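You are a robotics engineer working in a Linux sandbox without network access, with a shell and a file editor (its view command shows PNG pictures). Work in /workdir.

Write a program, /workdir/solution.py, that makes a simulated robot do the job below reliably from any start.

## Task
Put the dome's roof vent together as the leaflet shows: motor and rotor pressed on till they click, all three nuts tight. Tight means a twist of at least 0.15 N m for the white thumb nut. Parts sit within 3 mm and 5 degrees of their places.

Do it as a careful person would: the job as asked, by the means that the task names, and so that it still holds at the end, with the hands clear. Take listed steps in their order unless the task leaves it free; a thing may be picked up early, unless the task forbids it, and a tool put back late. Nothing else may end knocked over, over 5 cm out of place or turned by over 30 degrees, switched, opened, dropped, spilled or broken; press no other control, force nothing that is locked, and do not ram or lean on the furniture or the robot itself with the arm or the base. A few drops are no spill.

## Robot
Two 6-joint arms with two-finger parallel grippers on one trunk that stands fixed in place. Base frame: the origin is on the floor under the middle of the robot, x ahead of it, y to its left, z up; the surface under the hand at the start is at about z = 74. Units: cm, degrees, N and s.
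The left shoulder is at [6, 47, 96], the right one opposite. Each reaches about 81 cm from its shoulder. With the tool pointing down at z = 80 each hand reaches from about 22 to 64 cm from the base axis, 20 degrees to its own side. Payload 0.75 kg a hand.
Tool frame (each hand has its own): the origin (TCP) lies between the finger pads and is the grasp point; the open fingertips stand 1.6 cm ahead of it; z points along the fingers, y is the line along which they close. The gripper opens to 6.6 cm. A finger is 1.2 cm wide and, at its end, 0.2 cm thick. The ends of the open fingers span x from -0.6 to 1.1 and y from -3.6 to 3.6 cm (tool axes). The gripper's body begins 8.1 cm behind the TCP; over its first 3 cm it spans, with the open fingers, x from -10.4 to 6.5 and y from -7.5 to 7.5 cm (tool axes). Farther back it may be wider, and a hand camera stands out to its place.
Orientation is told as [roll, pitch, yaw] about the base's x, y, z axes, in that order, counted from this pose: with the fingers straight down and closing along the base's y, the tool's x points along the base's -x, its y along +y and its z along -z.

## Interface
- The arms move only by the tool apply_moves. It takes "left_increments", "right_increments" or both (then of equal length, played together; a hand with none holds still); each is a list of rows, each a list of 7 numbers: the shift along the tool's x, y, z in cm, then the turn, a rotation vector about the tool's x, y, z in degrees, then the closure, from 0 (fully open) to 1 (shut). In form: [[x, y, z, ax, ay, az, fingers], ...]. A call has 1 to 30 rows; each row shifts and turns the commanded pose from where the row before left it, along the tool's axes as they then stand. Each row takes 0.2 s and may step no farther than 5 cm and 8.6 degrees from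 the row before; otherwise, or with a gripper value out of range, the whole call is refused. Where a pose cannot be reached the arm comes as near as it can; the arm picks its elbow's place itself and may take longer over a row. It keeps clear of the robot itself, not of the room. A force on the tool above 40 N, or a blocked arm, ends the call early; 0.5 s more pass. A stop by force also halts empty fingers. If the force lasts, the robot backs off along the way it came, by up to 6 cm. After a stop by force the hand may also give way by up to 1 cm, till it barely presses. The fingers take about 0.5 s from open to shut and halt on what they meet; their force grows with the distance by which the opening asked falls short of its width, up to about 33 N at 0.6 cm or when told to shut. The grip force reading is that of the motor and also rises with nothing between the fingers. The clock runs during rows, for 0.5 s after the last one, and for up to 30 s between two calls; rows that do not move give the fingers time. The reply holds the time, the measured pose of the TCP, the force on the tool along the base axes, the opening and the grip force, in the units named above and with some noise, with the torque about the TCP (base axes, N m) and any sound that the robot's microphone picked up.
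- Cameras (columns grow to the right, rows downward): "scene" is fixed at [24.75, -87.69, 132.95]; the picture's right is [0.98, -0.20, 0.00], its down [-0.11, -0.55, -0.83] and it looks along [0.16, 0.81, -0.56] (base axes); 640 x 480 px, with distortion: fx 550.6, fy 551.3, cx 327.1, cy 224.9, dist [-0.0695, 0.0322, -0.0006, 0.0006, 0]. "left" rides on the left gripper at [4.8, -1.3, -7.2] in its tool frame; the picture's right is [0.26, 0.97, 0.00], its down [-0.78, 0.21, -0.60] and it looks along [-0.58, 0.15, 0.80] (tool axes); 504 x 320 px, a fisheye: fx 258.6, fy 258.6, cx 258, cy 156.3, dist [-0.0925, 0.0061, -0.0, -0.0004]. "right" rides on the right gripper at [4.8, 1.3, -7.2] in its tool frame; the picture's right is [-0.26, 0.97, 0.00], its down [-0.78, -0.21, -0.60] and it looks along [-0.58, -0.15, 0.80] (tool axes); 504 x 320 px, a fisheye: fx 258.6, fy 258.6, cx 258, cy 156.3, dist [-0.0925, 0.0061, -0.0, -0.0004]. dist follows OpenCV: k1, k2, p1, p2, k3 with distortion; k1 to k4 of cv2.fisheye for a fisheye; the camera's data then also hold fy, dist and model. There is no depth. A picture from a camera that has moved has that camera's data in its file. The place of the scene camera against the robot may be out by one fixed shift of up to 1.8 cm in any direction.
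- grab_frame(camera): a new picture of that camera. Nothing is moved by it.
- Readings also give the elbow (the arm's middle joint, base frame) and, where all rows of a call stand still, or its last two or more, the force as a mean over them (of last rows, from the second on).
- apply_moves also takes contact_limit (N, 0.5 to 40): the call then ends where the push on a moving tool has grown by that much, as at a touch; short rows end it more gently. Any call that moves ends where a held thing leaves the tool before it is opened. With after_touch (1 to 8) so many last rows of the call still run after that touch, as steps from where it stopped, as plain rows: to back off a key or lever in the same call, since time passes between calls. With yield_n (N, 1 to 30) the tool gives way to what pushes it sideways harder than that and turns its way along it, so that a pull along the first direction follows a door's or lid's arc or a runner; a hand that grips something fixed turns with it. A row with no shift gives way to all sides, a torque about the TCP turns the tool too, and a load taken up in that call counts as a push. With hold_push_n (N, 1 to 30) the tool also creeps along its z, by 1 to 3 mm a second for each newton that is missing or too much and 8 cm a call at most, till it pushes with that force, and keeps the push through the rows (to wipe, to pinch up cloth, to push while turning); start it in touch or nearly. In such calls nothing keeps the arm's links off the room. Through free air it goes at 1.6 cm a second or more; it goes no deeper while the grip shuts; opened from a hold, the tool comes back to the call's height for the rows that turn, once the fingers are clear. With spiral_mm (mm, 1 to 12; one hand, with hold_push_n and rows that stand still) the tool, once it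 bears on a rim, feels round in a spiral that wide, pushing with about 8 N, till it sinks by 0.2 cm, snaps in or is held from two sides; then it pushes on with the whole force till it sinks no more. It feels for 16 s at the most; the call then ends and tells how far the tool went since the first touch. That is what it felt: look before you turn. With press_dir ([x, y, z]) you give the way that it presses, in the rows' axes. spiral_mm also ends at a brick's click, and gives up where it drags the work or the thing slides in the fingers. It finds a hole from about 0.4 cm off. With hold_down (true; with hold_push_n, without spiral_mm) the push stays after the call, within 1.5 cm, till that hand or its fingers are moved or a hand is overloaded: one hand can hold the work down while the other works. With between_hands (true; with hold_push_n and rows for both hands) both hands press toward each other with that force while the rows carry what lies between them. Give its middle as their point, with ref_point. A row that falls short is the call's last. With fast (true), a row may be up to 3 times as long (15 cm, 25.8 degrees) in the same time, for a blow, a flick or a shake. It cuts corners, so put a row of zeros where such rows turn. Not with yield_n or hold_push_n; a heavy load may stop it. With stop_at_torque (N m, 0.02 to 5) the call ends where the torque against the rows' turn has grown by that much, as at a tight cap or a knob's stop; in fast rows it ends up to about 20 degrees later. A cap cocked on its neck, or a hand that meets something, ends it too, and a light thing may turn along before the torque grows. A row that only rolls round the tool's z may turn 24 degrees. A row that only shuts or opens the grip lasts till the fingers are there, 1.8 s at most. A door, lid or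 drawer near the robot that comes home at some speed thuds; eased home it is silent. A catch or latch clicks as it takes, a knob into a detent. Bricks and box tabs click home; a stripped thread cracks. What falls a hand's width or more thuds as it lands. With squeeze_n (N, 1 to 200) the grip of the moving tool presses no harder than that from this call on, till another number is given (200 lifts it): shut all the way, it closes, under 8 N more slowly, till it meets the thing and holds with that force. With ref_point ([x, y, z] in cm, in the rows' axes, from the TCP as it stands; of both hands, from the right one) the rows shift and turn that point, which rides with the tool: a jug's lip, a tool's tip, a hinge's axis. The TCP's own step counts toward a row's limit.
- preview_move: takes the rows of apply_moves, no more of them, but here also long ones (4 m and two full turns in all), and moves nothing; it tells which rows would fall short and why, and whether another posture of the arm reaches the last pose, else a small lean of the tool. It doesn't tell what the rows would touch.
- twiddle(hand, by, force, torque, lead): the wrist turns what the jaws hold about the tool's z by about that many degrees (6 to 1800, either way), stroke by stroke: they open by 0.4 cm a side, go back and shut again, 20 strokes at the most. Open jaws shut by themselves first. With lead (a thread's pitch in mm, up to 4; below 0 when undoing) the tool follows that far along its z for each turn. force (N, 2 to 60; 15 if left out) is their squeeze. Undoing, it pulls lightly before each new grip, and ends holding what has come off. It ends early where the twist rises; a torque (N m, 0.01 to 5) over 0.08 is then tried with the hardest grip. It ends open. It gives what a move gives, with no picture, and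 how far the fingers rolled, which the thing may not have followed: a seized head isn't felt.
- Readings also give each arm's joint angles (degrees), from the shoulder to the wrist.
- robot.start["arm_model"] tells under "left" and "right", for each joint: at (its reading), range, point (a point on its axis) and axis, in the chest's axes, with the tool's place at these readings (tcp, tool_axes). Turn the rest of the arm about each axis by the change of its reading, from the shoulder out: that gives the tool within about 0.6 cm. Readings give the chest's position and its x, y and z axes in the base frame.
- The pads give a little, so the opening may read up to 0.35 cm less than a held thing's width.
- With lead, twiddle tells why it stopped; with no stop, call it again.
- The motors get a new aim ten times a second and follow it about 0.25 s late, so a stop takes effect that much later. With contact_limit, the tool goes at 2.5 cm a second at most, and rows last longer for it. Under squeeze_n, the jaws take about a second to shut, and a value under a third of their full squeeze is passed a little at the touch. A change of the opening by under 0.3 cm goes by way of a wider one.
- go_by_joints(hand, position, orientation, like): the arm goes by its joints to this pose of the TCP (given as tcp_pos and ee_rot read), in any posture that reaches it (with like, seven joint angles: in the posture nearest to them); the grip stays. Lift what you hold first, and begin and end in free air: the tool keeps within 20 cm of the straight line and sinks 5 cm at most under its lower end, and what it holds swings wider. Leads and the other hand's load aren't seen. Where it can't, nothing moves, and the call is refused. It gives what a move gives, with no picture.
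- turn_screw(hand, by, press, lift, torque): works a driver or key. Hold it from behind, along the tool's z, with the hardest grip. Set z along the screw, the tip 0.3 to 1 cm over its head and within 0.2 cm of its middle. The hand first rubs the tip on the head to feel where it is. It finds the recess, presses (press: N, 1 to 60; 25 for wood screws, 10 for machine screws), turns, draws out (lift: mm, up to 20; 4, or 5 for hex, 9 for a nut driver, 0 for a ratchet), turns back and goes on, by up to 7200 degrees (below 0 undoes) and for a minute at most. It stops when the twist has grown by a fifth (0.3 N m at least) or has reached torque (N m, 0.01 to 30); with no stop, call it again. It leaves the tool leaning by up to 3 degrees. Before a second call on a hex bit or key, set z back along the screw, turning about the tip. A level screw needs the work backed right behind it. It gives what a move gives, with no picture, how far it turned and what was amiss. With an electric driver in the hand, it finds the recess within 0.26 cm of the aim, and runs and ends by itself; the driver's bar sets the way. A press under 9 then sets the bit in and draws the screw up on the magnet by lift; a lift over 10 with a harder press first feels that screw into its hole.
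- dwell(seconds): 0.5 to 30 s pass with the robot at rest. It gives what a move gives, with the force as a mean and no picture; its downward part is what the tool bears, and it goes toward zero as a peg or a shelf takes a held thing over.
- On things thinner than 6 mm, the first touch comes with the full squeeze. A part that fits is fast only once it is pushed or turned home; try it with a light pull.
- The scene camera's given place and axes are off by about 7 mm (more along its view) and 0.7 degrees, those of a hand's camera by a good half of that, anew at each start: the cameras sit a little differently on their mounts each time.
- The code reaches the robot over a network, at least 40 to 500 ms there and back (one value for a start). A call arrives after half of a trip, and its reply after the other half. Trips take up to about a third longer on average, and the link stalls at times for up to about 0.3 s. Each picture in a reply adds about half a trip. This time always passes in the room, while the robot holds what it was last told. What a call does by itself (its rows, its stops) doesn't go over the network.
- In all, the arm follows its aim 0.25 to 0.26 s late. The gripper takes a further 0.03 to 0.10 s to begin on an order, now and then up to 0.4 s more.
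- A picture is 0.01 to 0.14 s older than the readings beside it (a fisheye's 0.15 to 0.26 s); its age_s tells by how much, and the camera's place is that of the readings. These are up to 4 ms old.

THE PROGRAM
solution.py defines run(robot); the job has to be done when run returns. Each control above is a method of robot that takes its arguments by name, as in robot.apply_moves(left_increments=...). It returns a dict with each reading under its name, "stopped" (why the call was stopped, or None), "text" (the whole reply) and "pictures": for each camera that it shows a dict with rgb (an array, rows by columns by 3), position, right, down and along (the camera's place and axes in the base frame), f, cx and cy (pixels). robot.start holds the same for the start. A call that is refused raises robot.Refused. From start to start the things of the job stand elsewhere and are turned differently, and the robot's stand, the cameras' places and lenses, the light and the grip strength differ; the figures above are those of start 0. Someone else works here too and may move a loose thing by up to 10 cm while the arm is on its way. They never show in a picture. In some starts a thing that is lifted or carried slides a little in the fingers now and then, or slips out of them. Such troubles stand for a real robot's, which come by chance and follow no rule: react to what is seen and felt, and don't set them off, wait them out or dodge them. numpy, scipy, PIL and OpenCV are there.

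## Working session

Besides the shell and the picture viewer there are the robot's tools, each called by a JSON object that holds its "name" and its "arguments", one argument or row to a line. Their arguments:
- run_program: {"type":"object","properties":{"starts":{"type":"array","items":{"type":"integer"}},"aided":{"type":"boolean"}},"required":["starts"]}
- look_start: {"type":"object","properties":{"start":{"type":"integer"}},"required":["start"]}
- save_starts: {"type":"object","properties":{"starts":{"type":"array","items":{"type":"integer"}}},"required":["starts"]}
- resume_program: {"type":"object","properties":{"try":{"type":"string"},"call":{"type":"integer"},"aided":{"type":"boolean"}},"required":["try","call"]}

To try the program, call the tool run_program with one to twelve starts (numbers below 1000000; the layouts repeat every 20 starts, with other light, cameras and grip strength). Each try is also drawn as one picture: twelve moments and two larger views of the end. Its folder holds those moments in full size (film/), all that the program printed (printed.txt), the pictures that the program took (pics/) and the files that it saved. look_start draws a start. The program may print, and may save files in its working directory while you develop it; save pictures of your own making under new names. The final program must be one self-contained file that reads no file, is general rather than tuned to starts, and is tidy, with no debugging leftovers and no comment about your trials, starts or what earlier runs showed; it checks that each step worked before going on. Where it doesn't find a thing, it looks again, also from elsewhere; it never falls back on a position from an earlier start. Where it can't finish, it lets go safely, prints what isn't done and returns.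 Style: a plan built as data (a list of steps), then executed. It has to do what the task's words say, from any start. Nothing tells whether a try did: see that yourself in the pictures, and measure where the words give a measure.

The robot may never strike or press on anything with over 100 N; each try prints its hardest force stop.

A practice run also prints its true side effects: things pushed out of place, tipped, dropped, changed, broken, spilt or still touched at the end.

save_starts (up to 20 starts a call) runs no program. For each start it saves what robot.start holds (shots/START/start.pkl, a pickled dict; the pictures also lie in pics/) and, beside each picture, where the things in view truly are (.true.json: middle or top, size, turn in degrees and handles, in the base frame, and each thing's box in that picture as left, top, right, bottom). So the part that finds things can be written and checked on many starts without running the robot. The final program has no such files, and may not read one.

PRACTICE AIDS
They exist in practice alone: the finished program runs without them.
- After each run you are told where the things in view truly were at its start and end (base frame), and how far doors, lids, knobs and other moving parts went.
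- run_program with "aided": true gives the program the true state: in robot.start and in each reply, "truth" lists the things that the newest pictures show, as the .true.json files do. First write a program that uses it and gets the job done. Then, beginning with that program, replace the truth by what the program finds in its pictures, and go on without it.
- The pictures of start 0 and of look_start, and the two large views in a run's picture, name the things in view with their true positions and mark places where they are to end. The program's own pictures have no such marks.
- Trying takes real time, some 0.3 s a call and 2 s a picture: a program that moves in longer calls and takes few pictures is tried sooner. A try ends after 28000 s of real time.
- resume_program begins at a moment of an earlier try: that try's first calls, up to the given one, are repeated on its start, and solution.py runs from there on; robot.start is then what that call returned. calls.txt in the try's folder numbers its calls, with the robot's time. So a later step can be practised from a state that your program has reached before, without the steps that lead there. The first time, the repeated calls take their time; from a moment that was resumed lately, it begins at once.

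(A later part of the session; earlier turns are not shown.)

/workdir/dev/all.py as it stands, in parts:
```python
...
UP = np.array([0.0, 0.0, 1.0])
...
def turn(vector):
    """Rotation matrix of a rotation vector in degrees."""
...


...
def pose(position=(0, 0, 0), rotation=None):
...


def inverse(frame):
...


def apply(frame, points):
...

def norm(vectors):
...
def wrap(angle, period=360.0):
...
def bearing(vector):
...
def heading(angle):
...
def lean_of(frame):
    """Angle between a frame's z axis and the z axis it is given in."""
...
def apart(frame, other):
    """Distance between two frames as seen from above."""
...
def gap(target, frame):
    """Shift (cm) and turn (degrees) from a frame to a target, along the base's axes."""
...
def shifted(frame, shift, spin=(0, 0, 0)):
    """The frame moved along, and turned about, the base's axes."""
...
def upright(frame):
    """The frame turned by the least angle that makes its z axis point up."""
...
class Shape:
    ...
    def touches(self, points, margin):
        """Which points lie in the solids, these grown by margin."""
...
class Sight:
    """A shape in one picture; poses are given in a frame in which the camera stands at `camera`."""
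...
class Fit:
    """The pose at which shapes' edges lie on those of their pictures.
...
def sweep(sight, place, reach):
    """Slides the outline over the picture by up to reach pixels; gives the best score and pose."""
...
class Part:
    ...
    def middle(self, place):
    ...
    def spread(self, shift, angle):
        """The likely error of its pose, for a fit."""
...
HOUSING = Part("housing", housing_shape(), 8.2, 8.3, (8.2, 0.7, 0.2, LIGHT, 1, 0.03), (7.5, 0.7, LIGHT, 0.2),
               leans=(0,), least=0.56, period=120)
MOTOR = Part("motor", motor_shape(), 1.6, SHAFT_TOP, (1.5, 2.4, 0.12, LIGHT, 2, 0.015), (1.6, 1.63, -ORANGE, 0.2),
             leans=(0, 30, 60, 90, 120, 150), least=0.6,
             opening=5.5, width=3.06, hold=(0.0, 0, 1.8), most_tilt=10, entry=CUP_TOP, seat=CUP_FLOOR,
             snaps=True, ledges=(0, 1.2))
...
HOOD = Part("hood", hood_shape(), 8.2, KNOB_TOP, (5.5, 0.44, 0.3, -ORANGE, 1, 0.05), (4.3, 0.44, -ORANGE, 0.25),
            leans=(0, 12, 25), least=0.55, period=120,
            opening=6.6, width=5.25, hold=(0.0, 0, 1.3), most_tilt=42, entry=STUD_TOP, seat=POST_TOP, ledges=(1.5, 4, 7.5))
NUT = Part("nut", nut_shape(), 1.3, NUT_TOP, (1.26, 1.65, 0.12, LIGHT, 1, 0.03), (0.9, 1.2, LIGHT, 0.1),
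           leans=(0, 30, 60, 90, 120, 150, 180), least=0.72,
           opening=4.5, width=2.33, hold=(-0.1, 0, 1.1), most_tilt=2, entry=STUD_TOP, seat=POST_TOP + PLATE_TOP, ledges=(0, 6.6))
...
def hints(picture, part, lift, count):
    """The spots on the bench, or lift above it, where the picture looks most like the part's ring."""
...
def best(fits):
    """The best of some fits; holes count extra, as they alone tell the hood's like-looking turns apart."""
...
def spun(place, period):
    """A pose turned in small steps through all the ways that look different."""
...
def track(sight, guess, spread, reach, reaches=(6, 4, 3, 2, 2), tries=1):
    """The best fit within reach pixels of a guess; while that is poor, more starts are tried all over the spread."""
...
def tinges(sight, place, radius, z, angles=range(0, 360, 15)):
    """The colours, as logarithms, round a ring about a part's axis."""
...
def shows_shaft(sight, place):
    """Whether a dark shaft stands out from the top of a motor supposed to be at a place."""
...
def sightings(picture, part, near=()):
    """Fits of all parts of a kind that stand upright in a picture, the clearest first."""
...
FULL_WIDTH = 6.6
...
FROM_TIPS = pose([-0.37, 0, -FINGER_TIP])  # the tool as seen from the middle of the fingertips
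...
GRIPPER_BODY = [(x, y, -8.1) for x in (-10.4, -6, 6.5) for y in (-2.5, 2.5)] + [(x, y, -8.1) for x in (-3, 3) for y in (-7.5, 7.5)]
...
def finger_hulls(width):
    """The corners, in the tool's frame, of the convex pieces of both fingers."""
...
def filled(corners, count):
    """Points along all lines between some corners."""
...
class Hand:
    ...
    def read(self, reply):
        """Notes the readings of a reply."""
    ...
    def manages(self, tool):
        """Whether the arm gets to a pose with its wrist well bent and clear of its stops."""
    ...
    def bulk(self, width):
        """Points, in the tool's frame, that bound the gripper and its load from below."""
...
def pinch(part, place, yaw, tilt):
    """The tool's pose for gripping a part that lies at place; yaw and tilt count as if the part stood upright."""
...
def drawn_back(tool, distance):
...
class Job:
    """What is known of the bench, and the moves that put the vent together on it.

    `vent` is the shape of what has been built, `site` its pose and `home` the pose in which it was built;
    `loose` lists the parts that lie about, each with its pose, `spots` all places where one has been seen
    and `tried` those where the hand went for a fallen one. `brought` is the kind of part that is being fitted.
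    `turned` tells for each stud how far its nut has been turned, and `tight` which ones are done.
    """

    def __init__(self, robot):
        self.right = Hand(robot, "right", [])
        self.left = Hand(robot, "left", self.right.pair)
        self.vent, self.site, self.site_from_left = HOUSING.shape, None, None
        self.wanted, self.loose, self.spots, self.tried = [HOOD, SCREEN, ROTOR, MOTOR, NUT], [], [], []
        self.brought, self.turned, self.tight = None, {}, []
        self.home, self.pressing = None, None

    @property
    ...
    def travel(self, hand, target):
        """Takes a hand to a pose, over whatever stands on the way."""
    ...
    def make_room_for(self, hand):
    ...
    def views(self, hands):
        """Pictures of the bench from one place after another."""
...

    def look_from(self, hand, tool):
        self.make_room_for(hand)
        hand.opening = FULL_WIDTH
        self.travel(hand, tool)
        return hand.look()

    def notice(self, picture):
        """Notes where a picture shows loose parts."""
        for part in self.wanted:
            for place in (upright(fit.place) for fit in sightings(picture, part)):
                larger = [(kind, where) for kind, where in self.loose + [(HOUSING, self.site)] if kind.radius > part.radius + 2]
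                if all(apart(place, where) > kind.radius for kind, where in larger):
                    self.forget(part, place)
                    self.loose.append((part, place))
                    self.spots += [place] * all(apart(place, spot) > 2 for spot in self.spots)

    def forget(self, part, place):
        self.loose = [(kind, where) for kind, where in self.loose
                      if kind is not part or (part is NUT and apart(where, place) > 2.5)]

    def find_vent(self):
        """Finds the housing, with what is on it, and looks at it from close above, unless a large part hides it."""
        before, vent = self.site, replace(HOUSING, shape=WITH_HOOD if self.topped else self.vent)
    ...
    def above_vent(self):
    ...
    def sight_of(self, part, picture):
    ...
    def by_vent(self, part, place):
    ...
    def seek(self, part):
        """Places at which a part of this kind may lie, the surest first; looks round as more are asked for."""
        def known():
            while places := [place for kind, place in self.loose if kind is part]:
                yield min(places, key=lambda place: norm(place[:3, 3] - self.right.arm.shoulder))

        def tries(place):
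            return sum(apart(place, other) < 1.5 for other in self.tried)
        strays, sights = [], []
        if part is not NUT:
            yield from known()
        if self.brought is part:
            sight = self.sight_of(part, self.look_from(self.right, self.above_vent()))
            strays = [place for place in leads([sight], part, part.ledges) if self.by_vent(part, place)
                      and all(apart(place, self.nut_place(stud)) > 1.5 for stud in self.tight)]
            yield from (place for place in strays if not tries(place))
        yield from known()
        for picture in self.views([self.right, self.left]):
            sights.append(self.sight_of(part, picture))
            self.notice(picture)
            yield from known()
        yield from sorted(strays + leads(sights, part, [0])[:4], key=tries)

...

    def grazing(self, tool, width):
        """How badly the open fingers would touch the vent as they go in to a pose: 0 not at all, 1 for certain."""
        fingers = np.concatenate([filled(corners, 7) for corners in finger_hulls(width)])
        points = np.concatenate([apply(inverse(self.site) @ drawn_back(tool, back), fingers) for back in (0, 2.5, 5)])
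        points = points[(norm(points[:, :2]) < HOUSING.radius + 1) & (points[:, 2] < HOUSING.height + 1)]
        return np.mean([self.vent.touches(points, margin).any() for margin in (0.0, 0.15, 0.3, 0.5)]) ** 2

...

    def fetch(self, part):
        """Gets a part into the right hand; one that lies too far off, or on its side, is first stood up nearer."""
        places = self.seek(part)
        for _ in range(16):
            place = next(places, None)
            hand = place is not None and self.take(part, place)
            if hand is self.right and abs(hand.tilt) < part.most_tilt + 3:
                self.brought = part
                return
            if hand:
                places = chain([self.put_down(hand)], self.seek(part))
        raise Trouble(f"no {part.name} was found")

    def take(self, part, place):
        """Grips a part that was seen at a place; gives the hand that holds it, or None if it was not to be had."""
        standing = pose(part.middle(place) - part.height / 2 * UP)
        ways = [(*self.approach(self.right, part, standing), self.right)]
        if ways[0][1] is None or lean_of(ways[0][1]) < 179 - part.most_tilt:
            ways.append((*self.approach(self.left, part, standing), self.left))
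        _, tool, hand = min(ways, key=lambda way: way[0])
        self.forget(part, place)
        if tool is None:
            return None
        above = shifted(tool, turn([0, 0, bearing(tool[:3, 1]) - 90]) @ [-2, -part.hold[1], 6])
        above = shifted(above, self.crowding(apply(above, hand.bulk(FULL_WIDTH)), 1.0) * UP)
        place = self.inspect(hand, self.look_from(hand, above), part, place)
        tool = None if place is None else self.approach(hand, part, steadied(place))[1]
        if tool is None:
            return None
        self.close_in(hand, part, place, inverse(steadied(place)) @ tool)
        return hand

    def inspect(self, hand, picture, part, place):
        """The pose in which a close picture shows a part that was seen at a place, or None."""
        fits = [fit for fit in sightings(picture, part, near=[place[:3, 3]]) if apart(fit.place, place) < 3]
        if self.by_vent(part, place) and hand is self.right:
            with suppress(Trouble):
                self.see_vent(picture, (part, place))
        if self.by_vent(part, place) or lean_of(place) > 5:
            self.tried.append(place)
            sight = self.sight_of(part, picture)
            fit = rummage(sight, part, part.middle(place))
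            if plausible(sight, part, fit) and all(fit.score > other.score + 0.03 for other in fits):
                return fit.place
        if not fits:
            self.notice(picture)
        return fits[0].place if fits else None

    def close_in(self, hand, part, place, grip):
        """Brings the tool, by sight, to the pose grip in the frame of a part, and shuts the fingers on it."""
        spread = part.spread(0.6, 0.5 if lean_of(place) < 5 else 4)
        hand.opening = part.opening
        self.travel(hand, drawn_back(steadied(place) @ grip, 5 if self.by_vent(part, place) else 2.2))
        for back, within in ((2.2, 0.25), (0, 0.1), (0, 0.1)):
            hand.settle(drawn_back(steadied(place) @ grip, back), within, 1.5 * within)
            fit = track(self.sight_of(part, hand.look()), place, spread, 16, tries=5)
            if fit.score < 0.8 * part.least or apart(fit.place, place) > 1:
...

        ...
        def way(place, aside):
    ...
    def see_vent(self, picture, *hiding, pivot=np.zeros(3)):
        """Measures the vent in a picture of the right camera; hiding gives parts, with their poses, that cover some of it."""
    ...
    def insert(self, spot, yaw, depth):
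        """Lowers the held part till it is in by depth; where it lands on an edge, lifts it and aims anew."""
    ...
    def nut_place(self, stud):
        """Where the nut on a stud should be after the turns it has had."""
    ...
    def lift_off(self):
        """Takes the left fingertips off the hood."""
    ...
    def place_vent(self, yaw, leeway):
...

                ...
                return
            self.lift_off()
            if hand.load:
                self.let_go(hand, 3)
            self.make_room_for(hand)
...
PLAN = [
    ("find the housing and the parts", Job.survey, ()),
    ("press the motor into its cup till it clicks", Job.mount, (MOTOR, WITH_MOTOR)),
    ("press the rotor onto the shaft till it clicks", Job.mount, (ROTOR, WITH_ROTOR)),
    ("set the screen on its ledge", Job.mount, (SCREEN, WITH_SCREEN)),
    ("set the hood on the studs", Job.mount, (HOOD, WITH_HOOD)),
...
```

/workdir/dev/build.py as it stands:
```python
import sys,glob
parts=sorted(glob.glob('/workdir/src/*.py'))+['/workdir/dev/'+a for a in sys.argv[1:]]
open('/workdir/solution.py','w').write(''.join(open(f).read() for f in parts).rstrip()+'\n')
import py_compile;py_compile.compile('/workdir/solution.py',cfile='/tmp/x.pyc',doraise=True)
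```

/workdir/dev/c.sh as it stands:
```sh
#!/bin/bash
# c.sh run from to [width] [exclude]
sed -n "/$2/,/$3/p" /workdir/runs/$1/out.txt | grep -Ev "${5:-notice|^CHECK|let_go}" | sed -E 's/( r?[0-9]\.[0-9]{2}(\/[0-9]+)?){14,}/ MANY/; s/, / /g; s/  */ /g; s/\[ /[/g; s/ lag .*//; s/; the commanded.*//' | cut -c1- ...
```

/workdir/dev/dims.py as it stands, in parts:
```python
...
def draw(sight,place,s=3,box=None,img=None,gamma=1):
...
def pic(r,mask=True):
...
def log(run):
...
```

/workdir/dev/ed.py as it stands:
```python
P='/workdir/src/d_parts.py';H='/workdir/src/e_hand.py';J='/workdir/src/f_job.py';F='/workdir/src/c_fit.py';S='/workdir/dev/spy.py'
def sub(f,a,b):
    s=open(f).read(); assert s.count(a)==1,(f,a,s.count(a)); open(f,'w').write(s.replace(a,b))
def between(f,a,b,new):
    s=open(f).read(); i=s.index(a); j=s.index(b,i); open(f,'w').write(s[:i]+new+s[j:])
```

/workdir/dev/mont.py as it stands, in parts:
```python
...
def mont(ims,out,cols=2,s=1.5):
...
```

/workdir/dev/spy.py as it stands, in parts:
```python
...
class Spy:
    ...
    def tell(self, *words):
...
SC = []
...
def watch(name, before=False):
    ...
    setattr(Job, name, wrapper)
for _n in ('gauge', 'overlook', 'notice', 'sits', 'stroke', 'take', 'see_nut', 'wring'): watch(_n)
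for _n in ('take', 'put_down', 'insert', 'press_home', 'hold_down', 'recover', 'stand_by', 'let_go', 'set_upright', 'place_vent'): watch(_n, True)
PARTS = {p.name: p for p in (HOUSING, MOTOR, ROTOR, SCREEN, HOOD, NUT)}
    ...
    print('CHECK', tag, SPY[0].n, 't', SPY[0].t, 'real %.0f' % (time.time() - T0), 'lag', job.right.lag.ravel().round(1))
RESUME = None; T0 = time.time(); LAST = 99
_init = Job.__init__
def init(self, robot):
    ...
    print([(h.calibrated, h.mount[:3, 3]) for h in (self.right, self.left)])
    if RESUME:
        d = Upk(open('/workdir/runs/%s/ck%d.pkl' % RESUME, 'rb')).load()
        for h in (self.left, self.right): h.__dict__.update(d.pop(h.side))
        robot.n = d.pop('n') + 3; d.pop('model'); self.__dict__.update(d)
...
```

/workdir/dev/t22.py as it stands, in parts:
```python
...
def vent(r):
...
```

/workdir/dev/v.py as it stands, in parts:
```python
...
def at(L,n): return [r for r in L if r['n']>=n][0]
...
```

```bash
cd /workdir/dev && cat > /tmp/e3.py <<'E'
import sys; sys.path.insert(0,'/workdir/dev')
from ed import *
between(J,"    def grazing","    def fetch(",'''    def opening_for(self, part, place):
        return min(part.opening, part.width + 1.4) if self.by_vent(part, place) else part.opening

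    def grazing(self, tool, width):
        """How near the open fingers come to the vent as they go in to a pose, from 0 (well clear) to 5 (they hit it)."""
        fingers = np.concatenate([filled(corners, 7) for corners in finger_hulls(width)])
        points = np.concatenate([apply(inverse(self.site) @ drawn_back(tool, back), fingers) for back in (0, 2.5, 5)])
        points = points[(norm(points[:, :2]) < HOUSING.radius + 1) & (points[:, 2] < HOUSING.height + 1)]
        return sum(self.vent.touches(points, margin).any() for margin in (-0.3, 0.0, 0.15, 0.3, 0.5))

    def approach(self, hand, part, place):
        """The cost and the tool's pose of a hand's best way to grip a part."""
        width, facing, ways = self.opening_for(part, place), hand.facing(place), [(np.inf, None)]
        for yaw in facing + np.arange(0, 360, 15):
            for tilt in sorted(range(-160, 161, 2), key=abs):
                tool = pinch(part, place, yaw, tilt)
                aside = abs(wrap(bearing(tool[:3, 1]) - 90 - facing))
                clearance = apply(tool, GRIPPER_BODY)[:, 2].min() - (tool @ inverse(FROM_TIPS))[2, 3]
                if aside > 100 or clearance < 1.6 or not hand.manages(tool):
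                    continue
                crowding = sum(min(self.crowding(apply(tool, hand.bulk(width)), margin, place), 1) for margin in (-0.8, 0, 0.6))
                grazing = self.grazing(tool, width)
                if grazing < 5:
                    ways.append((abs(tilt) + 0.05 * aside + 100 * abs(tool[2, 1]) + 10 * crowding + 5 * grazing ** 2, tool))
                if not grazing:
                    break
        return min(ways, key=lambda way: way[0])

''')
sub(J,'''        hand.opening = part.opening
        self.travel(hand, drawn_back''','''        hand.opening = self.opening_for(part, place)
        self.travel(hand, drawn_back''')
sub(S,"'stroke', 'take', 'see_nut', 'wring'): watch(_n)","'stroke', 'inspect', 'close_in', 'comes_along', 'see_nut', 'wring'): watch(_n)")
sub(S,"('take', 'put_down', 'insert', 'press_home',","('take', 'put_down', 'insert',")
sub(S,"SC = []\n",'''SC = []
_rummage = rummage
def rummage(sight, part, middle):
    n = len(SC); f = _rummage(sight, part, middle); del SC[n:]; SC.append('u%.2f/%d' % (f.score, f.count)); return f
_leads = leads
def leads(sights, part, lifts):
    r = _leads(sights, part, lifts); print('   leads', ['%s t%.0f' % (part.middle(p).round(1), lean_of(p)) for p in r], 'TRUE', SPY[0].tell(part.name)); return r
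_approach = Job.approach
def approach(self, hand, part, place):
    c, t = _approach(self, hand, part, place)
    if lean_of(place) > 1 or self.by_vent(part, place): print('   approach', hand.side, 'lean %.0f cost %.0f' % (lean_of(place), c), '' if t is None else 'aside %.0f handlean %.0f tilt %.0f graze %d' % (wrap(bearing(t[:3, 1]) - 90 - hand.facing(place)), 180 - lean_of(t), bearing(-(inverse(t) @ place)[[2, 0], 2]), self.grazing(t, self.opening_for(part, place))))
    return c, t
Job.approach = approach
''')
E
python3 /tmp/e3.py && ls /tmp/set_* && time python3 t17.py nut
```

```text
/tmp/set_fallen.pkl
/tmp/set_screen.pkl
/tmp/set_side.pkl
/tmp/set_survey.pkl
nut 322 [0.74, 0.75, 0.75, 0.76, 0.76] 0.88 57
   miss 5 [(40, '026_44/21'), (17, '037_53/432'), (40, '038_105/3'), (41, '038_108/11'), (29, '038_108/11')]
   false 0 []
real	0m57.816s
user	1m51.963s
sys	0m1.610s
```

{"name": "save_starts", "arguments": {
  "starts": [214]
}}

```text
shots/214: start.pkl, pics/000_scene.true.json, pics/000_right.true.json, pics/000_left.true.json
```

```bash
cd /workdir/dev && cat > /tmp/e4.py <<'E'
import sys; sys.path.insert(0,'/workdir/dev')
from ed import *
sub(S,"RESUME = None;","RESUME = FRESH = None;")
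sub(S,'''        if RESUME:
            spy.start = dict(robot.dwell(seconds=0.5))
            spy.start['arm_model'] = Upk''','''        if RESUME or FRESH:
            spy.start = dict(robot.dwell(seconds=0.5))
            spy.start['arm_model'] = pickle.load(open('/workdir/shots/%d/start.pkl' % FRESH, 'rb'))['arm_model'] if FRESH else Upk''')
E
python3 /tmp/e4.py; cat > opt.py <<'E'
ATTEMPTS = 4; LAST = 2; FRESH = 214
def survey(self):
    self.right.adrift = self.left.adrift = True
    self.find_vent(); self.brought = MOTOR
PLAN[0] = (PLAN[0][0], survey, ())
E
python3 build.py spy.py opt.py
```

```text
(no output)
```

{"name": "resume_program", "arguments": {
  "try": "045_start214",
  "call": 33,
  "aided": true
}}

```text
start 214: the program ran to its end; ended at 562 s after 194 calls; force stops 0; side effects: none; picture: runs/047_start214/film.png
truly, at the start (base frame, cm): vent housing middle [48.2, -14.2, 77.8], turned -90.0 degrees; insect screen middle [53.2, -34.1, 75.4], turned -89.0 degrees; solar hood middle [50.7, 5.8, 75.0], turned -90.0 degrees; fan motor middle [29.5, -11.5, 75.7], turned -65.0 degrees; fan rotor middle [35.7, -31.8, 75.0], turned -97.0 degrees; white thumb nut middle [30.9, 10.2, 74.8], turned -59.0 degrees; white thumb nut middle [30.3, 3.6, 74.8], turned -110.0 degrees; white thumb nut middle [35.6, -2.0, 74.8], turned -77.0 degrees; vent leaflet middle [72.0, -31.2, 87.3], turned -90.0 degrees; green mosaic pane middle [54.7, -52.9, 79.4], turned 0.0 degrees; brass post middle [40.7, -59.2, 79.8], turned -90.0 degrees; brass post middle [35.7, -59.2, 79.8], turned -90.0 degrees; yellow mosaic pane middle [54.7, -56.5, 79.4], turned 0.0 degrees
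truly, at the end (base frame, cm): vent housing middle [48.2, -14.2, 77.8], turned -90.0 degrees; insect screen middle [53.2, -34.1, 75.4], turned -89.0 degrees; solar hood middle [47.8, 2.4, 75.0], turned -92.0 degrees; fan motor middle [47.8, -14.1, 76.9], turned -93.0 degrees; fan rotor middle [35.7, -31.8, 75.0], turned -97.0 degrees; white thumb nut middle [30.9, 10.2, 74.8], turned -59.0 degrees; white thumb nut middle [30.3, 3.6, 74.8], turned -110.0 degrees; white thumb nut middle [35.6, -2.0, 74.8], turned -77.0 degrees; brass post middle [35.7, -59.2, 79.8], turned -90.0 degrees; brass post middle [40.7, -59.2, 79.8], turned -90.0 degrees; brass post middle [35.7, -64.2, 79.8], turned -90.0 degrees; brass post middle [40.7, -64.2, 79.8], turned -90.0 degrees; green mosaic pane middle [54.7, -52.9, 79.4], turned 0.0 degrees; yellow mosaic pane middle [54.7, -56.5, 79.4], turned 0.0 degrees; post holder middle [38.2, -64.2, 74.9], turned -90.0 degrees; brass post middle [35.7, -69.2, 79.8], turned -90.0 degrees
truly, parts that move: dome door turns from 0 (shut) to 95 (open) degrees: 0 at the start, 0 to 0 on the way, 0 at the end
press the motor into its cup till it clicks: the motor was lost from sight as the hand came down
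Not done: press the motor into its cup till it clicks; press the rotor onto the shaft till it clicks; set the screen on its ledge;
 real 850 cpu 358
```

```bash
cd /workdir && dev/c.sh 047_start214 "==" "Not done" 230 | head -50
```

```text
== find the housing and the parts
 5 overlook True 0.84/386 TRUE [48.2 -14.2 77.8] y-90 t0 b[-0.5 -0.1 3.7 1.6]
== press the motor into its cup till it clicks
 7 sits [0.39 -0.66 1.91] y119.5 t[0.2 0.1] 0.82/341 r0.66 TRUE [47.8 -14.1 76.9] y-93 t28 | [48.2 -14.2 77.8] y-90 t0 
> 7 54.8 take motor [46.45 -13.08 75.92] y-0.0 t[-0. -0.2]
 approach right lean 0 cost 0 aside 0 handlean 0 tilt -0 graze 0
 9 inspect r0.63 r0.79 0.79/236 0.79/236 r0.58 r0.59 r0.55 r0.57 r0.58 r0.90 r0.52 r0.59 TRUE [47.8 -14.1 76.9] y-93 t28 | [48.2 -14.2 77.8] y-90 t0 
 leads [] TRUE motor [47.8 -14.1 76.9] y-93 t28
 leads ['[49.5 2.1 75.7] t121' '[50.1 4.7 75.8] t147' '[48.9 8.1 77.3] t127' '[44.7 5.6 76.5] t119' '[45. 8.2 76.3] t144' '[29.7 4.1 75.6] t160' '[34.5 -1.2 75.8] t150' '[50.8 9.2 75.1] t155'] TRUE motor [47.8 -14.1 76.9] y-93 t28
> 33 127.0 take motor [48.21 1.35 76.65] y-121.1 t[42.8 23.9]
 35 inspect r0.94 0.94/241 r0.51 TRUE [47.8 -14.1 76.9] y-93 t28 | [48.2 -14.2 77.8] y-90 t0 
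> 35 159.5 take motor [49.44 5.36 77.31] y97.4 t[23. -21.]
 37 inspect [49.84 6.31 77.57] y9.0 t[17. -27.6] u0.61/91 TRUE [47.8 -14.1 76.9] y-93 t28 | [48.2 -14.2 77.8] y-90 t0 
 approach left lean 146 cost 157 aside -16 handlean 10 tilt 156 graze 0
 58 close_in RAISED 0.54/69 0.49/77 0.53/68 TRUE [47.8 -14.1 76.9] y-93 t28 | [48.2 -14.2 77.8] y-90 t0 
press the motor into its cup till it clicks: the fingers did not close on the motor
> 58 184.4 recover
 64 overlook True 0.81/399 TRUE [48.2 -14.2 77.8] y-90 t0 b[-0.5 -0.1 3.9 1.5]
 66 sits 0.81/353 r0.68 TRUE [47.8 -14.1 76.9] y-93 t28 | [48.2 -14.2 77.8] y-90 t0 
 leads [] TRUE motor [47.8 -14.1 76.9] y-93 t28
 leads ['[39.7 20.8 77.1] t71' '[48.3 0.6 75.7] t122' '[48.7 3.2 75.7] t146' '[43.9 4.7 76.9] t63' '[48.9 6.4 76.5] t128' '[50.5 1.9 75. ] t144' '[44.7 6.2 74.4] t133' '[45.5 2.2 76.4] t127' '[29.7 3.6 75.6] t19' '[49.9 6.4 76.8] 
> 89 258.3 take motor [38.44 19.73 76.49] y-21.2 t[40.8 35.5]
 91 inspect [39.21 20.46 76.49] y-17.1 t[46.6 18.7] u0.54/114 TRUE [47.8 -14.1 76.9] y-93 t28 | [48.2 -14.2 77.8] y-90 t0 
 approach left lean 61 cost 30 aside 60 handlean 35 tilt 26 graze 0
 94 close_in RAISED 0.39/109 TRUE [47.8 -14.1 76.9] y-93 t28 | [48.2 -14.2 77.8] y-90 t0 
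press the motor into its cup till it clicks: the motor was lost from sight as the hand came down
> 94 296.0 recover
 100 overlook True 0.80/395 TRUE [48.2 -14.2 77.8] y-90 t0 b[-0.4 -0.1 3.9 1.5]
 102 sits 0.83/349 r0.70 TRUE [47.8 -14.1 76.9] y-93 t28 | [48.2 -14.2 77.8] y-90 t0 
 leads [] TRUE motor [47.8 -14.1 76.9] y-93 t28
> 112 337.0 take motor [29.11 3.7 74. ] y-0.0 t[-0. -0.]
 114 inspect r0.55 0.59/149 r0.54 r0.52 r0.59 r0.92 r0.95 r0.87 r0.56 TRUE [47.8 -14.1 76.9] y-93 t28 | [48.2 -14.2 77.8] y-90 t0 
> 118 352.9 take motor [56.53 -39.46 73.93] y0.0 t[-0. -0.]
 120 inspect r0.87 0.87/140 TRUE [47.8 -14.1 76.9] y-93 t28 | [48.2 -14.2 77.8] y-90 t0 
 leads ['[48.7 3.2 75.7] t148' '[50. 4.9 77. ] t136' '[48.9 6.4 76.5] t127' '[43.6 4.5 76.6] t122' '[45.6 0.1 77.2] t146' '[44.1 7. 75.7] t36' '[44.7 6.2 74.4] t131' '[34.5 -1.1 75.7] t149' '[30.8 10.2 75.7] t19'] TRUE motor [47.8
> 129 382.7 take motor [48.09 3.85 77.22] y97.5 t[21.2 -21.6]
 131 inspect [48.55 4.82 77.72] y7.6 t[14.5 -28.8] r0.57 u0.61/94 TRUE [47.8 -14.1 76.9] y-93 t28 | [48.2 -14.2 77.8] y-90 t0 
 approach left lean 146 cost 160 aside -21 handlean 10 tilt 156 graze 0
 137 close_in RAISED 0.53/76 0.51/71 TRUE [47.8 -14.1 76.9] y-93 t28 | [48.2 -14.2 77.8] y-90 t0 
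press the motor into its cup till it clicks: the fingers did not close on the motor
> 137 422.4 recover
 143 overlook True 0.81/394 TRUE [48.2 -14.2 77.8] y-90 t0 b[-0.5 -0.1 3.9 1.4]
 145 sits 0.82/353 r0.65 TRUE [47.8 -14.1 76.9] y-93 t28 | [48.2 -14.2 77.8] y-90 t0 
 leads [] TRUE motor [47.8 -14.1 76.9] y-93 t28
 leads ['[39.9 21.6 76.4] t68' '[41.8 1.9 77.9] t118' '[47.9 1.7 75.9] t140' '[46.8 -0.3 75.7] t119' '[42.2 3.3 76. ] t46' '[46.8 5.8 77.5] t126' '[46.5 -34.3 75.6] t127' '[43.8 0.4 76.4] t152' '[34.5 -1.2 75.8] t150' '[50.1 6.2 7
> 168 497.0 take motor [41.1 0.56 78.74] y-30.0 t[22.3 45.2]
 171 inspect r0.91 0.91/296 r0.63 0.63/173 r0.53 r0.50 r0.86 TRUE [47.8 -14.1 76.9] y-93 t28 | [48.2 -14.2 77.8] y-90 t0 
> 171 534.0 take motor [46.88 2.23 77.24] y96.9 t[32.4 -18.3]
 174 inspect [47.27 3.86 77.58] y8.0 t[15.7 -26. ] u0.61/88 TRUE [47.8 -14.1 76.9] y-93 t28 | [48.2 -14.2 77.8] y-90 t0 
 approach left lean 148 cost 161 aside -11 handlean 10 tilt 158 graze 0
```

```bash
cd /workdir/dev && cat > t40.py <<'E'
from v import *
L=log('047_start214');ims=[]
for n in (5,7,9,64,66):
    r=at(L,n);P=pic(r);site=track(Sight(P,HOUSING.shape),r['site'],[1,1,.5,1,1,3],24).place
    S=Sight(P,MOTOR.shape,covers=[(HOUSING.shape,site)])
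    m=site[:3,3]+[-.4,.1,2.9]
    f=rummage(S,MOTOR,m)
    radius, z, tint, contrast = MOTOR.paint
    ground = np.log(np.median(P.smooth[P.usable > 0], 0) + 25)
    print(n,f.score,f.count,lean_of(f.place),MOTOR.middle(f.place)-m,np.quantile((tinges(S, f.place, radius, z) - ground) @ tint, 0.8),[ (h-site[:3,3]).round(1) for h in hints(P,MOTOR,1.2,8) if norm(h-site[:3,3])<5])
    ims.append(draw(S,f.place,4,box=(90,90)))
    g=best(Fit([S],pose(m,turn(28*heading(w)))@pose(-1.75*UP),MOTOR.spread(.4,10),(8,6,4,3,2,2)) for w in range(0,360,20))
    print('   ',g.score,g.count,lean_of(g.place),MOTOR.middle(g.place)-m,np.quantile((tinges(S, g.place, radius, z) - ground) @ tint, 0.8),shows_shaft(S,g.place),shows_shaft(S,f.place))
    ims.append(draw(S,g.place,4,box=(90,90)))
mont(ims[::2]+ims[1::2],'/workdir/pics/b.png',5,.85)
E
python3 t40.py
```

```text
5 0.7636567049103055 100 150.44068638308573 [ 0.079 -0.59  -0.074] 0.18194904327392578 [array([-0.7, -0.1,  1.7])]
    0.7398092760312202 105 24.607866668619877 [-0.277  0.016  0.355] 0.2581272125244141 False False
7 0.8654359355527707 48 25.17194036754816 [-0.226  0.019  0.679] 0.10325670242309572 [array([-0.4,  0.1,  1.1]), array([ 2. , -1.7,  1.1]), array([-1.6,  2.7,  1.1])]
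    0.8782297394512302 48 24.151257038639507 [-0.209 -0.077  0.693] 0.1520998001098634 True True
9 0.7894047751723038 48 29.392033677869446 [-0.05   0.075  0.348] 0.08958272933959963 [array([-0.5,  0. ,  1.2])]
    0.8125510633173919 48 28.1834369970326 [-0.059  0.068  0.341] 0.09273033142089844 False False
64 0.7790524406376297 98 154.3530156111305 [ 0.132 -0.661 -0.139] 0.16444835662841797 [array([-0.4,  0.1,  1.2]), array([-1.8,  2.7,  1.2])]
    0.8106890405762183 48 25.33071718519703 [0.03  0.066 0.256] 0.15368824005126963 False False
66 0.7294681527276864 108 0.052880164683296704 [-0.578 -0.373  1.403] 0.15976753234863283 [array([-0.4,  0. ,  1.2]), array([-1.6,  2.8,  1.2])]
    0.8105999032759156 48 25.084264264675735 [-0.178  0.003  0.615] 0.10857076644897465 True False
```

View /workdir/pics/b.png

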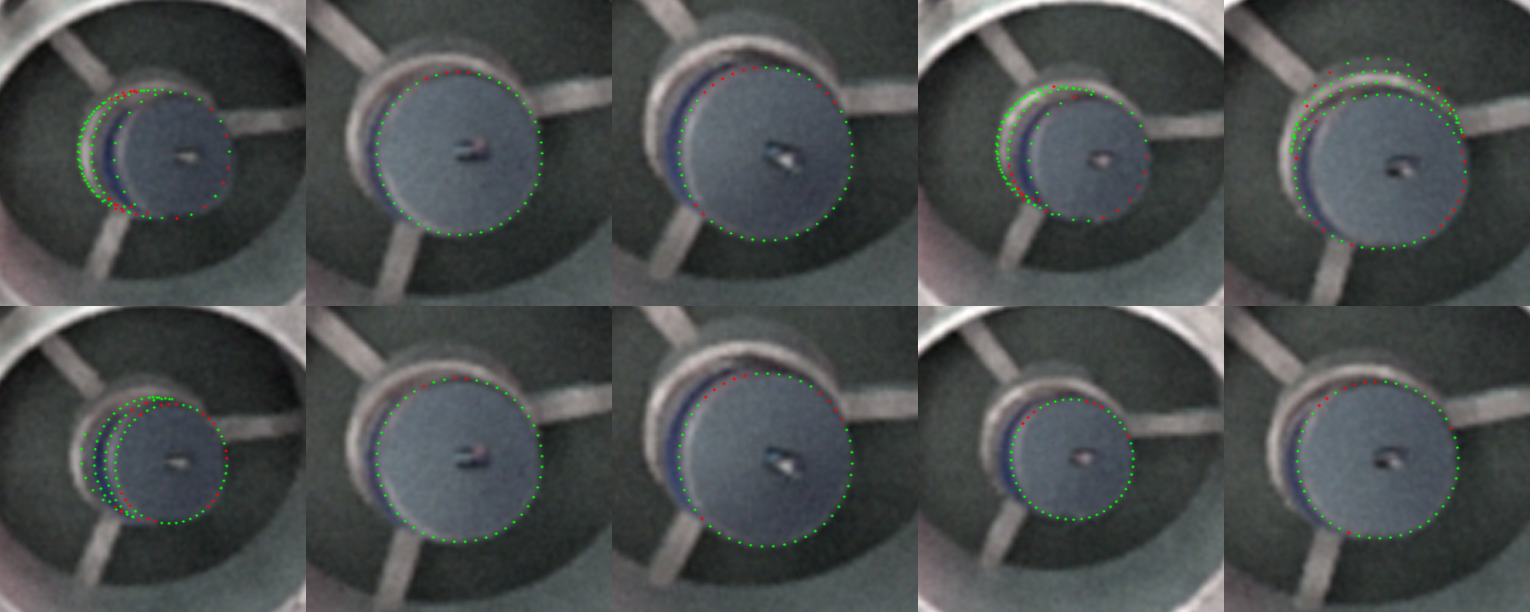

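```bash
cd /workdir/dev && cat > /tmp/e5.py <<'E'
import sys; sys.path.insert(0,'/workdir/dev')
from ed import *
s=open(P).read(); s=s[:s.index("def rummage(")]+'''def rummage(sight, part, middle):
    """Fits of a part that lies any way up with its middle near a point: the best one for each way that it may lean."""
    starts, foot, found = [], pose(-part.height / 2 * UP), []
    for lean in part.leans:
        ways = max(round(np.sin(np.radians(lean)) * (15 if part.small else 24)), 1)
        for way in np.arange(ways) * 360 / ways:
            starts += [sweep(sight, place @ foot, 20) for place in spun(pose(middle, turn(lean * heading(way))), part.period)]
    starts.sort(key=lambda start: -start[0])
    fits = [Fit([sight], start, part.spread(0.4 if part.small else 1.5, 10), (8, 6, 4, 3, 2, 2)) for _, start in starts[:30]]
    while fits:
        found.append(best(fits))
        fits = [fit for fit in fits if lean_of(inverse(found[-1].place) @ fit.place) > 20]
    return found


def agreed(sights, part, place):
    """The fit of a part to several pictures at once, all of whose cameras but the last may be out by some millimetres."""
    for reach in (16, 4, 2):
        places = [track(sight, place, part.spread(0.4, 0.02), reach).place for sight in sights]
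        moved = [Sight(sight.picture, sight.shape, shifted(sight.camera, gap(places[-1], seen)[:3]), sight.covers)
                 for sight, seen in zip(sights, places)]
        fit = Fit(moved, places[-1], part.spread(0.5, 10))
        place = fit.place
    return fit


def painted(sight, part, place):
    """How much of its colour a part shows at a place, at whatever lean: 1 or more where that leaves no doubt."""
    radius, z, tint, contrast = part.paint
    ground = np.log(np.median(sight.picture.smooth[sight.picture.usable > 0], 0) + 25)
    return np.quantile((tinges(sight, place, radius, z) - ground) @ tint, 0.8) / contrast


def leads(sights, part, lifts):
    """The poses in which a fallen part may lie, on the bench or lifted off it by so much, the likeliest first."""
    fits, places = [], []
    for sight in sights:
        for spot in (spot for lift in lifts for spot in hints(sight.picture, part, lift, 8 if part.small else 2)):
            if norm(spot - sight.camera[:3, 3]) < 38:
                fit = rummage(sight, part, part.middle(pose(spot)))[0]
                fits += [fit] * bool(fit.score > 0.85 * part.least and fit.count > 40 and painted(sight, part, fit.place) > 0.4)
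    for fit in sorted(fits, key=lambda fit: -fit.score):
        places += [fit.place] * all(norm(part.middle(fit.place) - part.middle(other)) > 2 for other in places)
    return places


def lying(sights, part, middle):
    """The pose of a part that lies any way up near a point, from pictures taken from several sides; or None."""
    fit = best(agreed(sights, part, fit.place) for sight in sights for fit in rummage(sight, part, middle)[:4])
    sure = fit.score > part.least and fit.count > 150 and max(painted(sight, part, fit.place) for sight in sights) > 1
    return fit.place if sure else None


'''
open(P,'w').write(s)
sub(J,'''    def look_from(self, hand, tool):
        self.make_room_for(hand)
        hand.opening = FULL_WIDTH
        self.travel(hand, tool)
''','''    def look_from(self, hand, tool):
        """A picture taken with the open hand at a pose, or as far above it as things make necessary."""
        self.make_room_for(hand)
        hand.opening = FULL_WIDTH
        self.travel(hand, shifted(tool, self.crowding(apply(tool, hand.bulk(FULL_WIDTH)), 1.0) * UP))
''')
between(J,"    def notice(","    def forget(",'''    def notice(self, picture):
        """Notes where a picture shows loose parts."""
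        for part in self.wanted:
            for place in (upright(fit.place) for fit in sightings(picture, part)):
                if apart(place, self.site) > HOUSING.radius and self.vacant(part, place):
                    self.forget(part, place)
                    self.loose.append((part, place))
                    self.spots += [place] * all(apart(place, spot) > 2 for spot in self.spots)

    def vacant(self, part, place):
        """Whether what looks like a part at a place can be one, and not a piece of a larger part or a nut that is done."""
        others = [(kind, where) for kind, where in self.loose if kind.radius > part.radius + 2]
        others += [(NUT, self.nut_place(stud)) for stud in self.tight]
        return all(apart(place, where) > kind.radius for kind, where in others)

''')
between(J,"        strays, sights = [], []","    def survey",'''        sights = []
        if part is not NUT or not self.mishap:
            yield from known()
        if self.mishap:
            yield from (place for place in strays() if not tries(place))
            yield from known()
        for picture in self.views([self.right, self.left]):
            sights.append(self.sight_of(part, picture))
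            self.notice(picture)
            yield from known()
        yield from sorted(strays() + [place for place in leads(sights, part, [0]) if self.vacant(part, place)][:4], key=tries)

''')
sub(J,'''        def tries(place):
''','''        def strays():
            sight = self.sight_of(part, self.look_from(self.right, self.above_vent()))
            return [place for place in leads([sight], part, part.ledges) if self.by_vent(part, place) and self.vacant(part, place)][:3]

        def tries(place):
''')
sub(J,'''        above = shifted(above, self.crowding(apply(above, hand.bulk(FULL_WIDTH)), 1.0) * UP)
        place = self.inspect(hand, self.look_from(hand, above), part, place)
''','''        place = self.inspect(hand, above, part, place)
''')
between(J,"    def inspect(","    def close_in(",'''    def inspect(self, hand, above, part, place):
        """Looks closely at a part that was seen at a place, from three sides if it may have fallen; gives its pose or None."""
        above = shifted(above, part.radius * np.sin(np.radians(lean_of(place))) * UP)
        picture = self.look_from(hand, above)
        if not self.by_vent(part, place) and lean_of(place) < 5:
            for fit in sightings(picture, part, near=[place[:3, 3]]):
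                if apart(fit.place, place) < 3:
                    return fit.place
            self.notice(picture)
            return None
        if hand is self.right:
            with suppress(Trouble):
                self.see_vent(picture, (part, place))
        self.tried.append(place)
        sides = [above @ pose(rotation=turn([0, 0, roll - hand.joints[5]])) for roll in (-75, 75, 0)]
        return lying([self.sight_of(part, self.look_from(hand, side)) for side in sides], part, part.middle(place))

''')
sub(J,"        self.home, self.pressing = None, None\n","        self.home, self.pressing, self.mishap = None, None, False\n")
sub(J,"                self.brought = part\n","                self.brought, self.mishap = part, False\n")
sub(J,'''        self.lift_off()
        for hand in (self.left, self.right):
            if hand.load and not hand.caught:''','''        self.mishap = self.by_vent(HOOD, self.right.tool) and (self.right.caught or not self.right.load)
        self.lift_off()
        for hand in (self.left, self.right):
            if hand.load and not hand.caught:''')
sub(J,"`brought` is the kind of part that is being fitted.\n","`brought` is the kind of part that is being fitted;\n    `mishap` tells that it may have been left on the vent or beside it.\n")
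sub(S,"SC.append('u%.2f/%d' % (f.score, f.count)); return f\n","""return f
_agreed = agreed
def agreed(sights, part, place):
    n = len(SC); f = _agreed(sights, part, place); del SC[n:]
    if f.score > .55: SC.append('a%.2f/%d/t%.0f/p%.1f' % (f.score, f.count, lean_of(f.place), max(painted(s, part, f.place) for s in sights)))
    return f
""")
E
python3 /tmp/e5.py; cat > opt_drop.py <<'E'
ATTEMPTS = 7; LAST = 4; LATE = 0.7
def DROPS(rng):
    global LAST
    LAST = [1, 1, 1, 2, 3, 3, 4][rng.integers(7)]
    return {['motor', 'rotor', 'screen', 'hood'][LAST - 1]: 4}
E
python3 - <<'E'
import pickle
L=pickle.load(open('/workdir/runs/047_start214/log.pkl','rb'))
print([t for t in L[0]['truth'] if 'motor' in t['name']])
E
sed -i 's/ATTEMPTS = 4; LAST = 2/ATTEMPTS = 1; LAST = 2/' opt.py; python3 build.py spy.py opt.py
```

```text
[{'name': 'fan motor', 'centre': [47.8, -14.1, 76.9], 'size': [3.2, 3.2, 3.5], 'yaw': -93.0, 'tilt': 28, 'foot_top_z': [74.5, 79.4]}]
```

{"name": "resume_program", "arguments": {
  "try": "045_start214",
  "call": 33,
  "aided": true
}}

```text
start 214: the program ran to its end; ended at 235 s after 107 calls; force stops 0; side effects: none; picture: runs/048_start214/film.png
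truly, at the start (base frame, cm): vent housing middle [48.2, -14.2, 77.8], turned -90.0 degrees; insect screen middle [53.2, -34.1, 75.4], turned -89.0 degrees; solar hood middle [50.7, 5.8, 75.0], turned -90.0 degrees; fan motor middle [29.5, -11.5, 75.7], turned -65.0 degrees; fan rotor middle [35.7, -31.8, 75.0], turned -97.0 degrees; white thumb nut middle [30.9, 10.2, 74.8], turned -59.0 degrees; white thumb nut middle [30.3, 3.6, 74.8], turned -110.0 degrees; white thumb nut middle [35.6, -2.0, 74.8], turned -77.0 degrees; vent leaflet middle [72.0, -31.2, 87.3], turned -90.0 degrees; green mosaic pane middle [54.7, -52.9, 79.4], turned 0.0 degrees; brass post middle [40.7, -59.2, 79.8], turned -90.0 degrees; brass post middle [35.7, -59.2, 79.8], turned -90.0 degrees; yellow mosaic pane middle [54.7, -56.5, 79.4], turned 0.0 degrees
truly, at the end (base frame, cm): vent housing middle [47.9, -14.7, 77.8], turned -91.0 degrees; insect screen middle [53.2, -34.1, 75.4], turned -89.0 degrees; solar hood middle [50.7, 5.8, 75.0], turned -90.0 degrees; fan motor middle [47.8, -14.8, 76.4], turned -45.0 degrees; fan rotor middle [35.7, -31.8, 75.0], turned -97.0 degrees; white thumb nut middle [30.9, 10.2, 74.8], turned -59.0 degrees; white thumb nut middle [30.3, 3.6, 74.8], turned -110.0 degrees; white thumb nut middle [35.6, -2.0, 74.8], turned -77.0 degrees; vent leaflet middle [72.0, -31.2, 87.3], turned -90.0 degrees; green mosaic pane middle [54.7, -52.9, 79.4], turned 0.0 degrees; yellow mosaic pane middle [54.7, -56.5, 79.4], turned 0.0 degrees; dome door middle [33.8, 69.4, 100.2], turned to 0.0 degrees (shut 0.0, open 95.0); brass post middle [40.7, -59.2, 79.8], turned -90.0 degrees
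truly, parts that move: dome door turns from 0 (shut) to 95 (open) degrees: 0 at the start, 0 to 0 on the way, 0 at the end
press the motor into its cup till it clicks: the motor did not stay in its seat
Not done: press the motor into its cup till it clicks; press the rotor onto the shaft till it clicks; set the screen on its ledge;
 real 242 cpu 66
```

```bash
cd /workdir && dev/c.sh $(ls runs | tail -1) "==" "Not done" 330 | head -40
```

```text
== find the housing and the parts
 5 overlook True 0.81/387 TRUE [48.2 -14.2 77.8] y-90 t0 b[-0.5 -0.1 3.8 1.5]
== press the motor into its cup till it clicks
 7 sits 0.80/340 r0.66 TRUE [47.8 -14.1 76.9] y-93 t28 | [48.2 -14.2 77.8] y-90 t0 
 leads ['[47. -13.6 76.8] t153' '[52.8 -36.6 77.1] t41'] TRUE motor [47.8 -14.1 76.9] y-93 t28
 leads ['[47.5 -13.4 75.9] t140' '[50.1 4.8 76. ] t146' '[29.6 11.2 76.2] t149' '[46.3 4.1 77.4] t122' '[41.4 20.8 75.4] t60' '[45.8 9. 74.9] t144' '[47.3 -28.5 75.8] t124' '[32. -32.1 75.2] t153' '[50.4 9.4 76.4] t148' '[33.6 19.6 74.8] t63' '[29.8 4.2 75.7] t19' '[34.5 -1.1 75.7] t149' '[50.3 6.7 75.3] t152' '[49. 7.1 77.1] t1
> 32 114.0 take motor [46.27 -13.21 78.32] y100.7 t[22.4 -12.9]
 approach right lean 0 cost 0 aside 0 handlean 0 tilt -0 graze 0
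 40 inspect [47.68 -13.24 75.61] y1.7 t[-26.8 7.3] 0.81/306 a0.75/299/t29/p2.5 a0.56/273/t160/p1.2 a0.61/257/t22/p1.6 a0.62/291/t148/p1.1 a0.70/296/t28/p3.2 a0.63/257/t154/p1.1 a0.61/288/t153/p1.1 a0.60/286/t143/p1.1 a0.68/299/t27/p2.3 a0.62/258/t153/p1.1 a0.63/245/t157/p1.2 a0.57/304/t136/p1.4 TRUE [47.8 -14.1 76.9] y-93 t28 | 
 approach right lean 29 cost 16 aside -59 handlean 21 tilt -8 graze 0
 52 close_in 0.88/93 0.81/91 0.84/91 0.90/66 G [-0.12 -0.04 2.85] [8.6 -0.4] TRUE [47.8 -14.2 76.9] y-92 t28 | [48.1 -14.2 77.8] y-90 t0 
> 53 180.8 insert [0. 0. 0.] 30.46 0.25
 54 gauge [-0.11 -0.06 9.16] y170.7 t[-0.4 0.1] 0.86/78 0.87/260 G [-0.09 -0.03 2.83] [8.5 -0.3] TRUE [48.1 -14.3 84.8] y-39 t1 | [48.1 -14.4 77.8] y-90 t0 
 56 gauge [-0.06 -0.06 2.65] y170.6 t[-0.6 -0.2] 0.84/77 0.79/247 G [-0.06 -0.05 2.77] [8.3 0.2] TRUE [48.1 -14.3 78.3] y-40 t0 | [48.1 -14.4 77.8] y-90 t0 
 59 gauge [-0.05 -0.02 1.99] y170.8 t[0.1 -0.1] 0.81/77 0.77/236 G [-0.06 -0.05 2.76] [8.3 0.2] TRUE [48.1 -14.4 77.6] y-39 t0 | [48.1 -14.4 77.8] y-90 t0 
 61 gauge [0.05 -0.06 1.01] y170.9 t[-0. -0.1] 0.88/66 0.75/224 G [-0.09 -0.04 2.79] [8.7 0.1] TRUE [48.0 -14.5 76.7] y-39 t0 | [48.0 -14.5 77.8] y-90 t0 
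 70 comes_along False 0.87/68 0.75/231 0.76/231 G [-0.1 -0.05 2.79] [8.8 0.2] TRUE [47.8 -14.7 77.3] y-39 t1 | [47.9 -14.6 77.8] y-91 t0 
> 71 200.7 insert [0. 0. 0.] 30.34 0.25
 72 gauge [-0.2 0.25 9.32] y171.0 t[-0.8 0.3] 0.90/77 0.84/263 G [-0.08 -0.04 2.81] [8.4 0.1] TRUE [48.2 -14.6 85.0] y-40 t1 | [47.9 -14.6 77.8] y-91 t0 
 74 gauge [-0.05 -0.23 3.09] y171.3 t[-0.4 -0.1] 0.86/76 0.78/250 G [-0.05 -0.05 2.75] [8.2 0.2] TRUE [47.7 -14.5 78.7] y-39 t0 | [47.9 -14.6 77.8] y-91 t0 
 77 gauge [0. -0.01 2.07] y170.8 t[-0. -0.] 0.88/76 0.76/238 G [-0.05 -0.05 2.75] [8.1 0.4] TRUE [47.9 -14.6 77.7] y-40 t1 | [47.9 -14.6 77.8] y-91 t0 
 79 gauge [0.01 0.01 1.22] y171.0 t[0.4 -0.3] 0.89/66 0.74/226 G [-0.09 -0.05 2.79] [8.6 0.2] TRUE [47.9 -14.7 76.9] y-40 t0 | [47.9 -14.6 77.8] y-91 t0 
 88 comes_along False 0.85/73 0.76/232 0.44/228 G [-0.08 -0.06 2.8 ] [8.3 0.4] TRUE [47.8 -14.8 77.4] y-40 t1 | [47.8 -14.8 77.8] y-91 t0 
> 89 221.0 insert [0. 0. 0.] 29.94 0.25
 90 gauge [-0.07 0.09 9.23] y171.0 t[-0.4 0.5] 0.88/75 0.85/260 G [-0.07 -0.05 2.84] [8. 0.1] TRUE [48.0 -14.8 84.8] y-45 t1 | [47.8 -14.8 77.8] y-91 t0 
 92 gauge [0.05 0.02 3.06] y171.0 t[0.2 -0.2] 0.82/75 0.77/249 G [-0.06 -0.05 2.79] [8. 0.1] TRUE [47.8 -14.8 78.6] y-45 t0 | [47.8 -14.8 77.8] y-91 t0 
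 94 gauge [0.03 -0.01 2.16] y170.6 t[-0.3 0.1] 0.89/75 0.77/240 G [-0.05 -0.04 2.79] [7.8 -0. ] TRUE [47.9 -14.8 77.8] y-45 t0 | [47.8 -14.8 77.8] y-91 t0 
 96 gauge [-0.06 -0.02 1.54] y171.0 t[0.1 0.1] 0.76/69 0.75/231 G [-0.07 -0.03 2.81] [8. -0.1] TRUE [47.9 -14.7 77.2] y-45 t0 | [47.8 -14.8 77.8] y-91 t0 
 ! 99 229.8 apply_moves {'heard': 'snap'}
 ! 100 230.7 apply_moves {'heard': 'pop'}
 104 sits [0.01 -0.01 0.74] y0.0 t[0.1 -0.1] 0.83/323 TRUE [47.8 -14.8 76.4] y-45 t0 | [47.9 -14.7 77.8] y-91 t0 
press the motor into its cup till it clicks: the motor did not stay in its seat
Not done: press the motor into its cup till it clicks; press the rotor onto the shaft till it clicks; set the screen on its ledge; set the hood on the studs; start the first nut; tighten the first nut; start the second nut; tighten the second nut; start the third nut; tighten the third nut; turn the vent back to how it stood; ta
```

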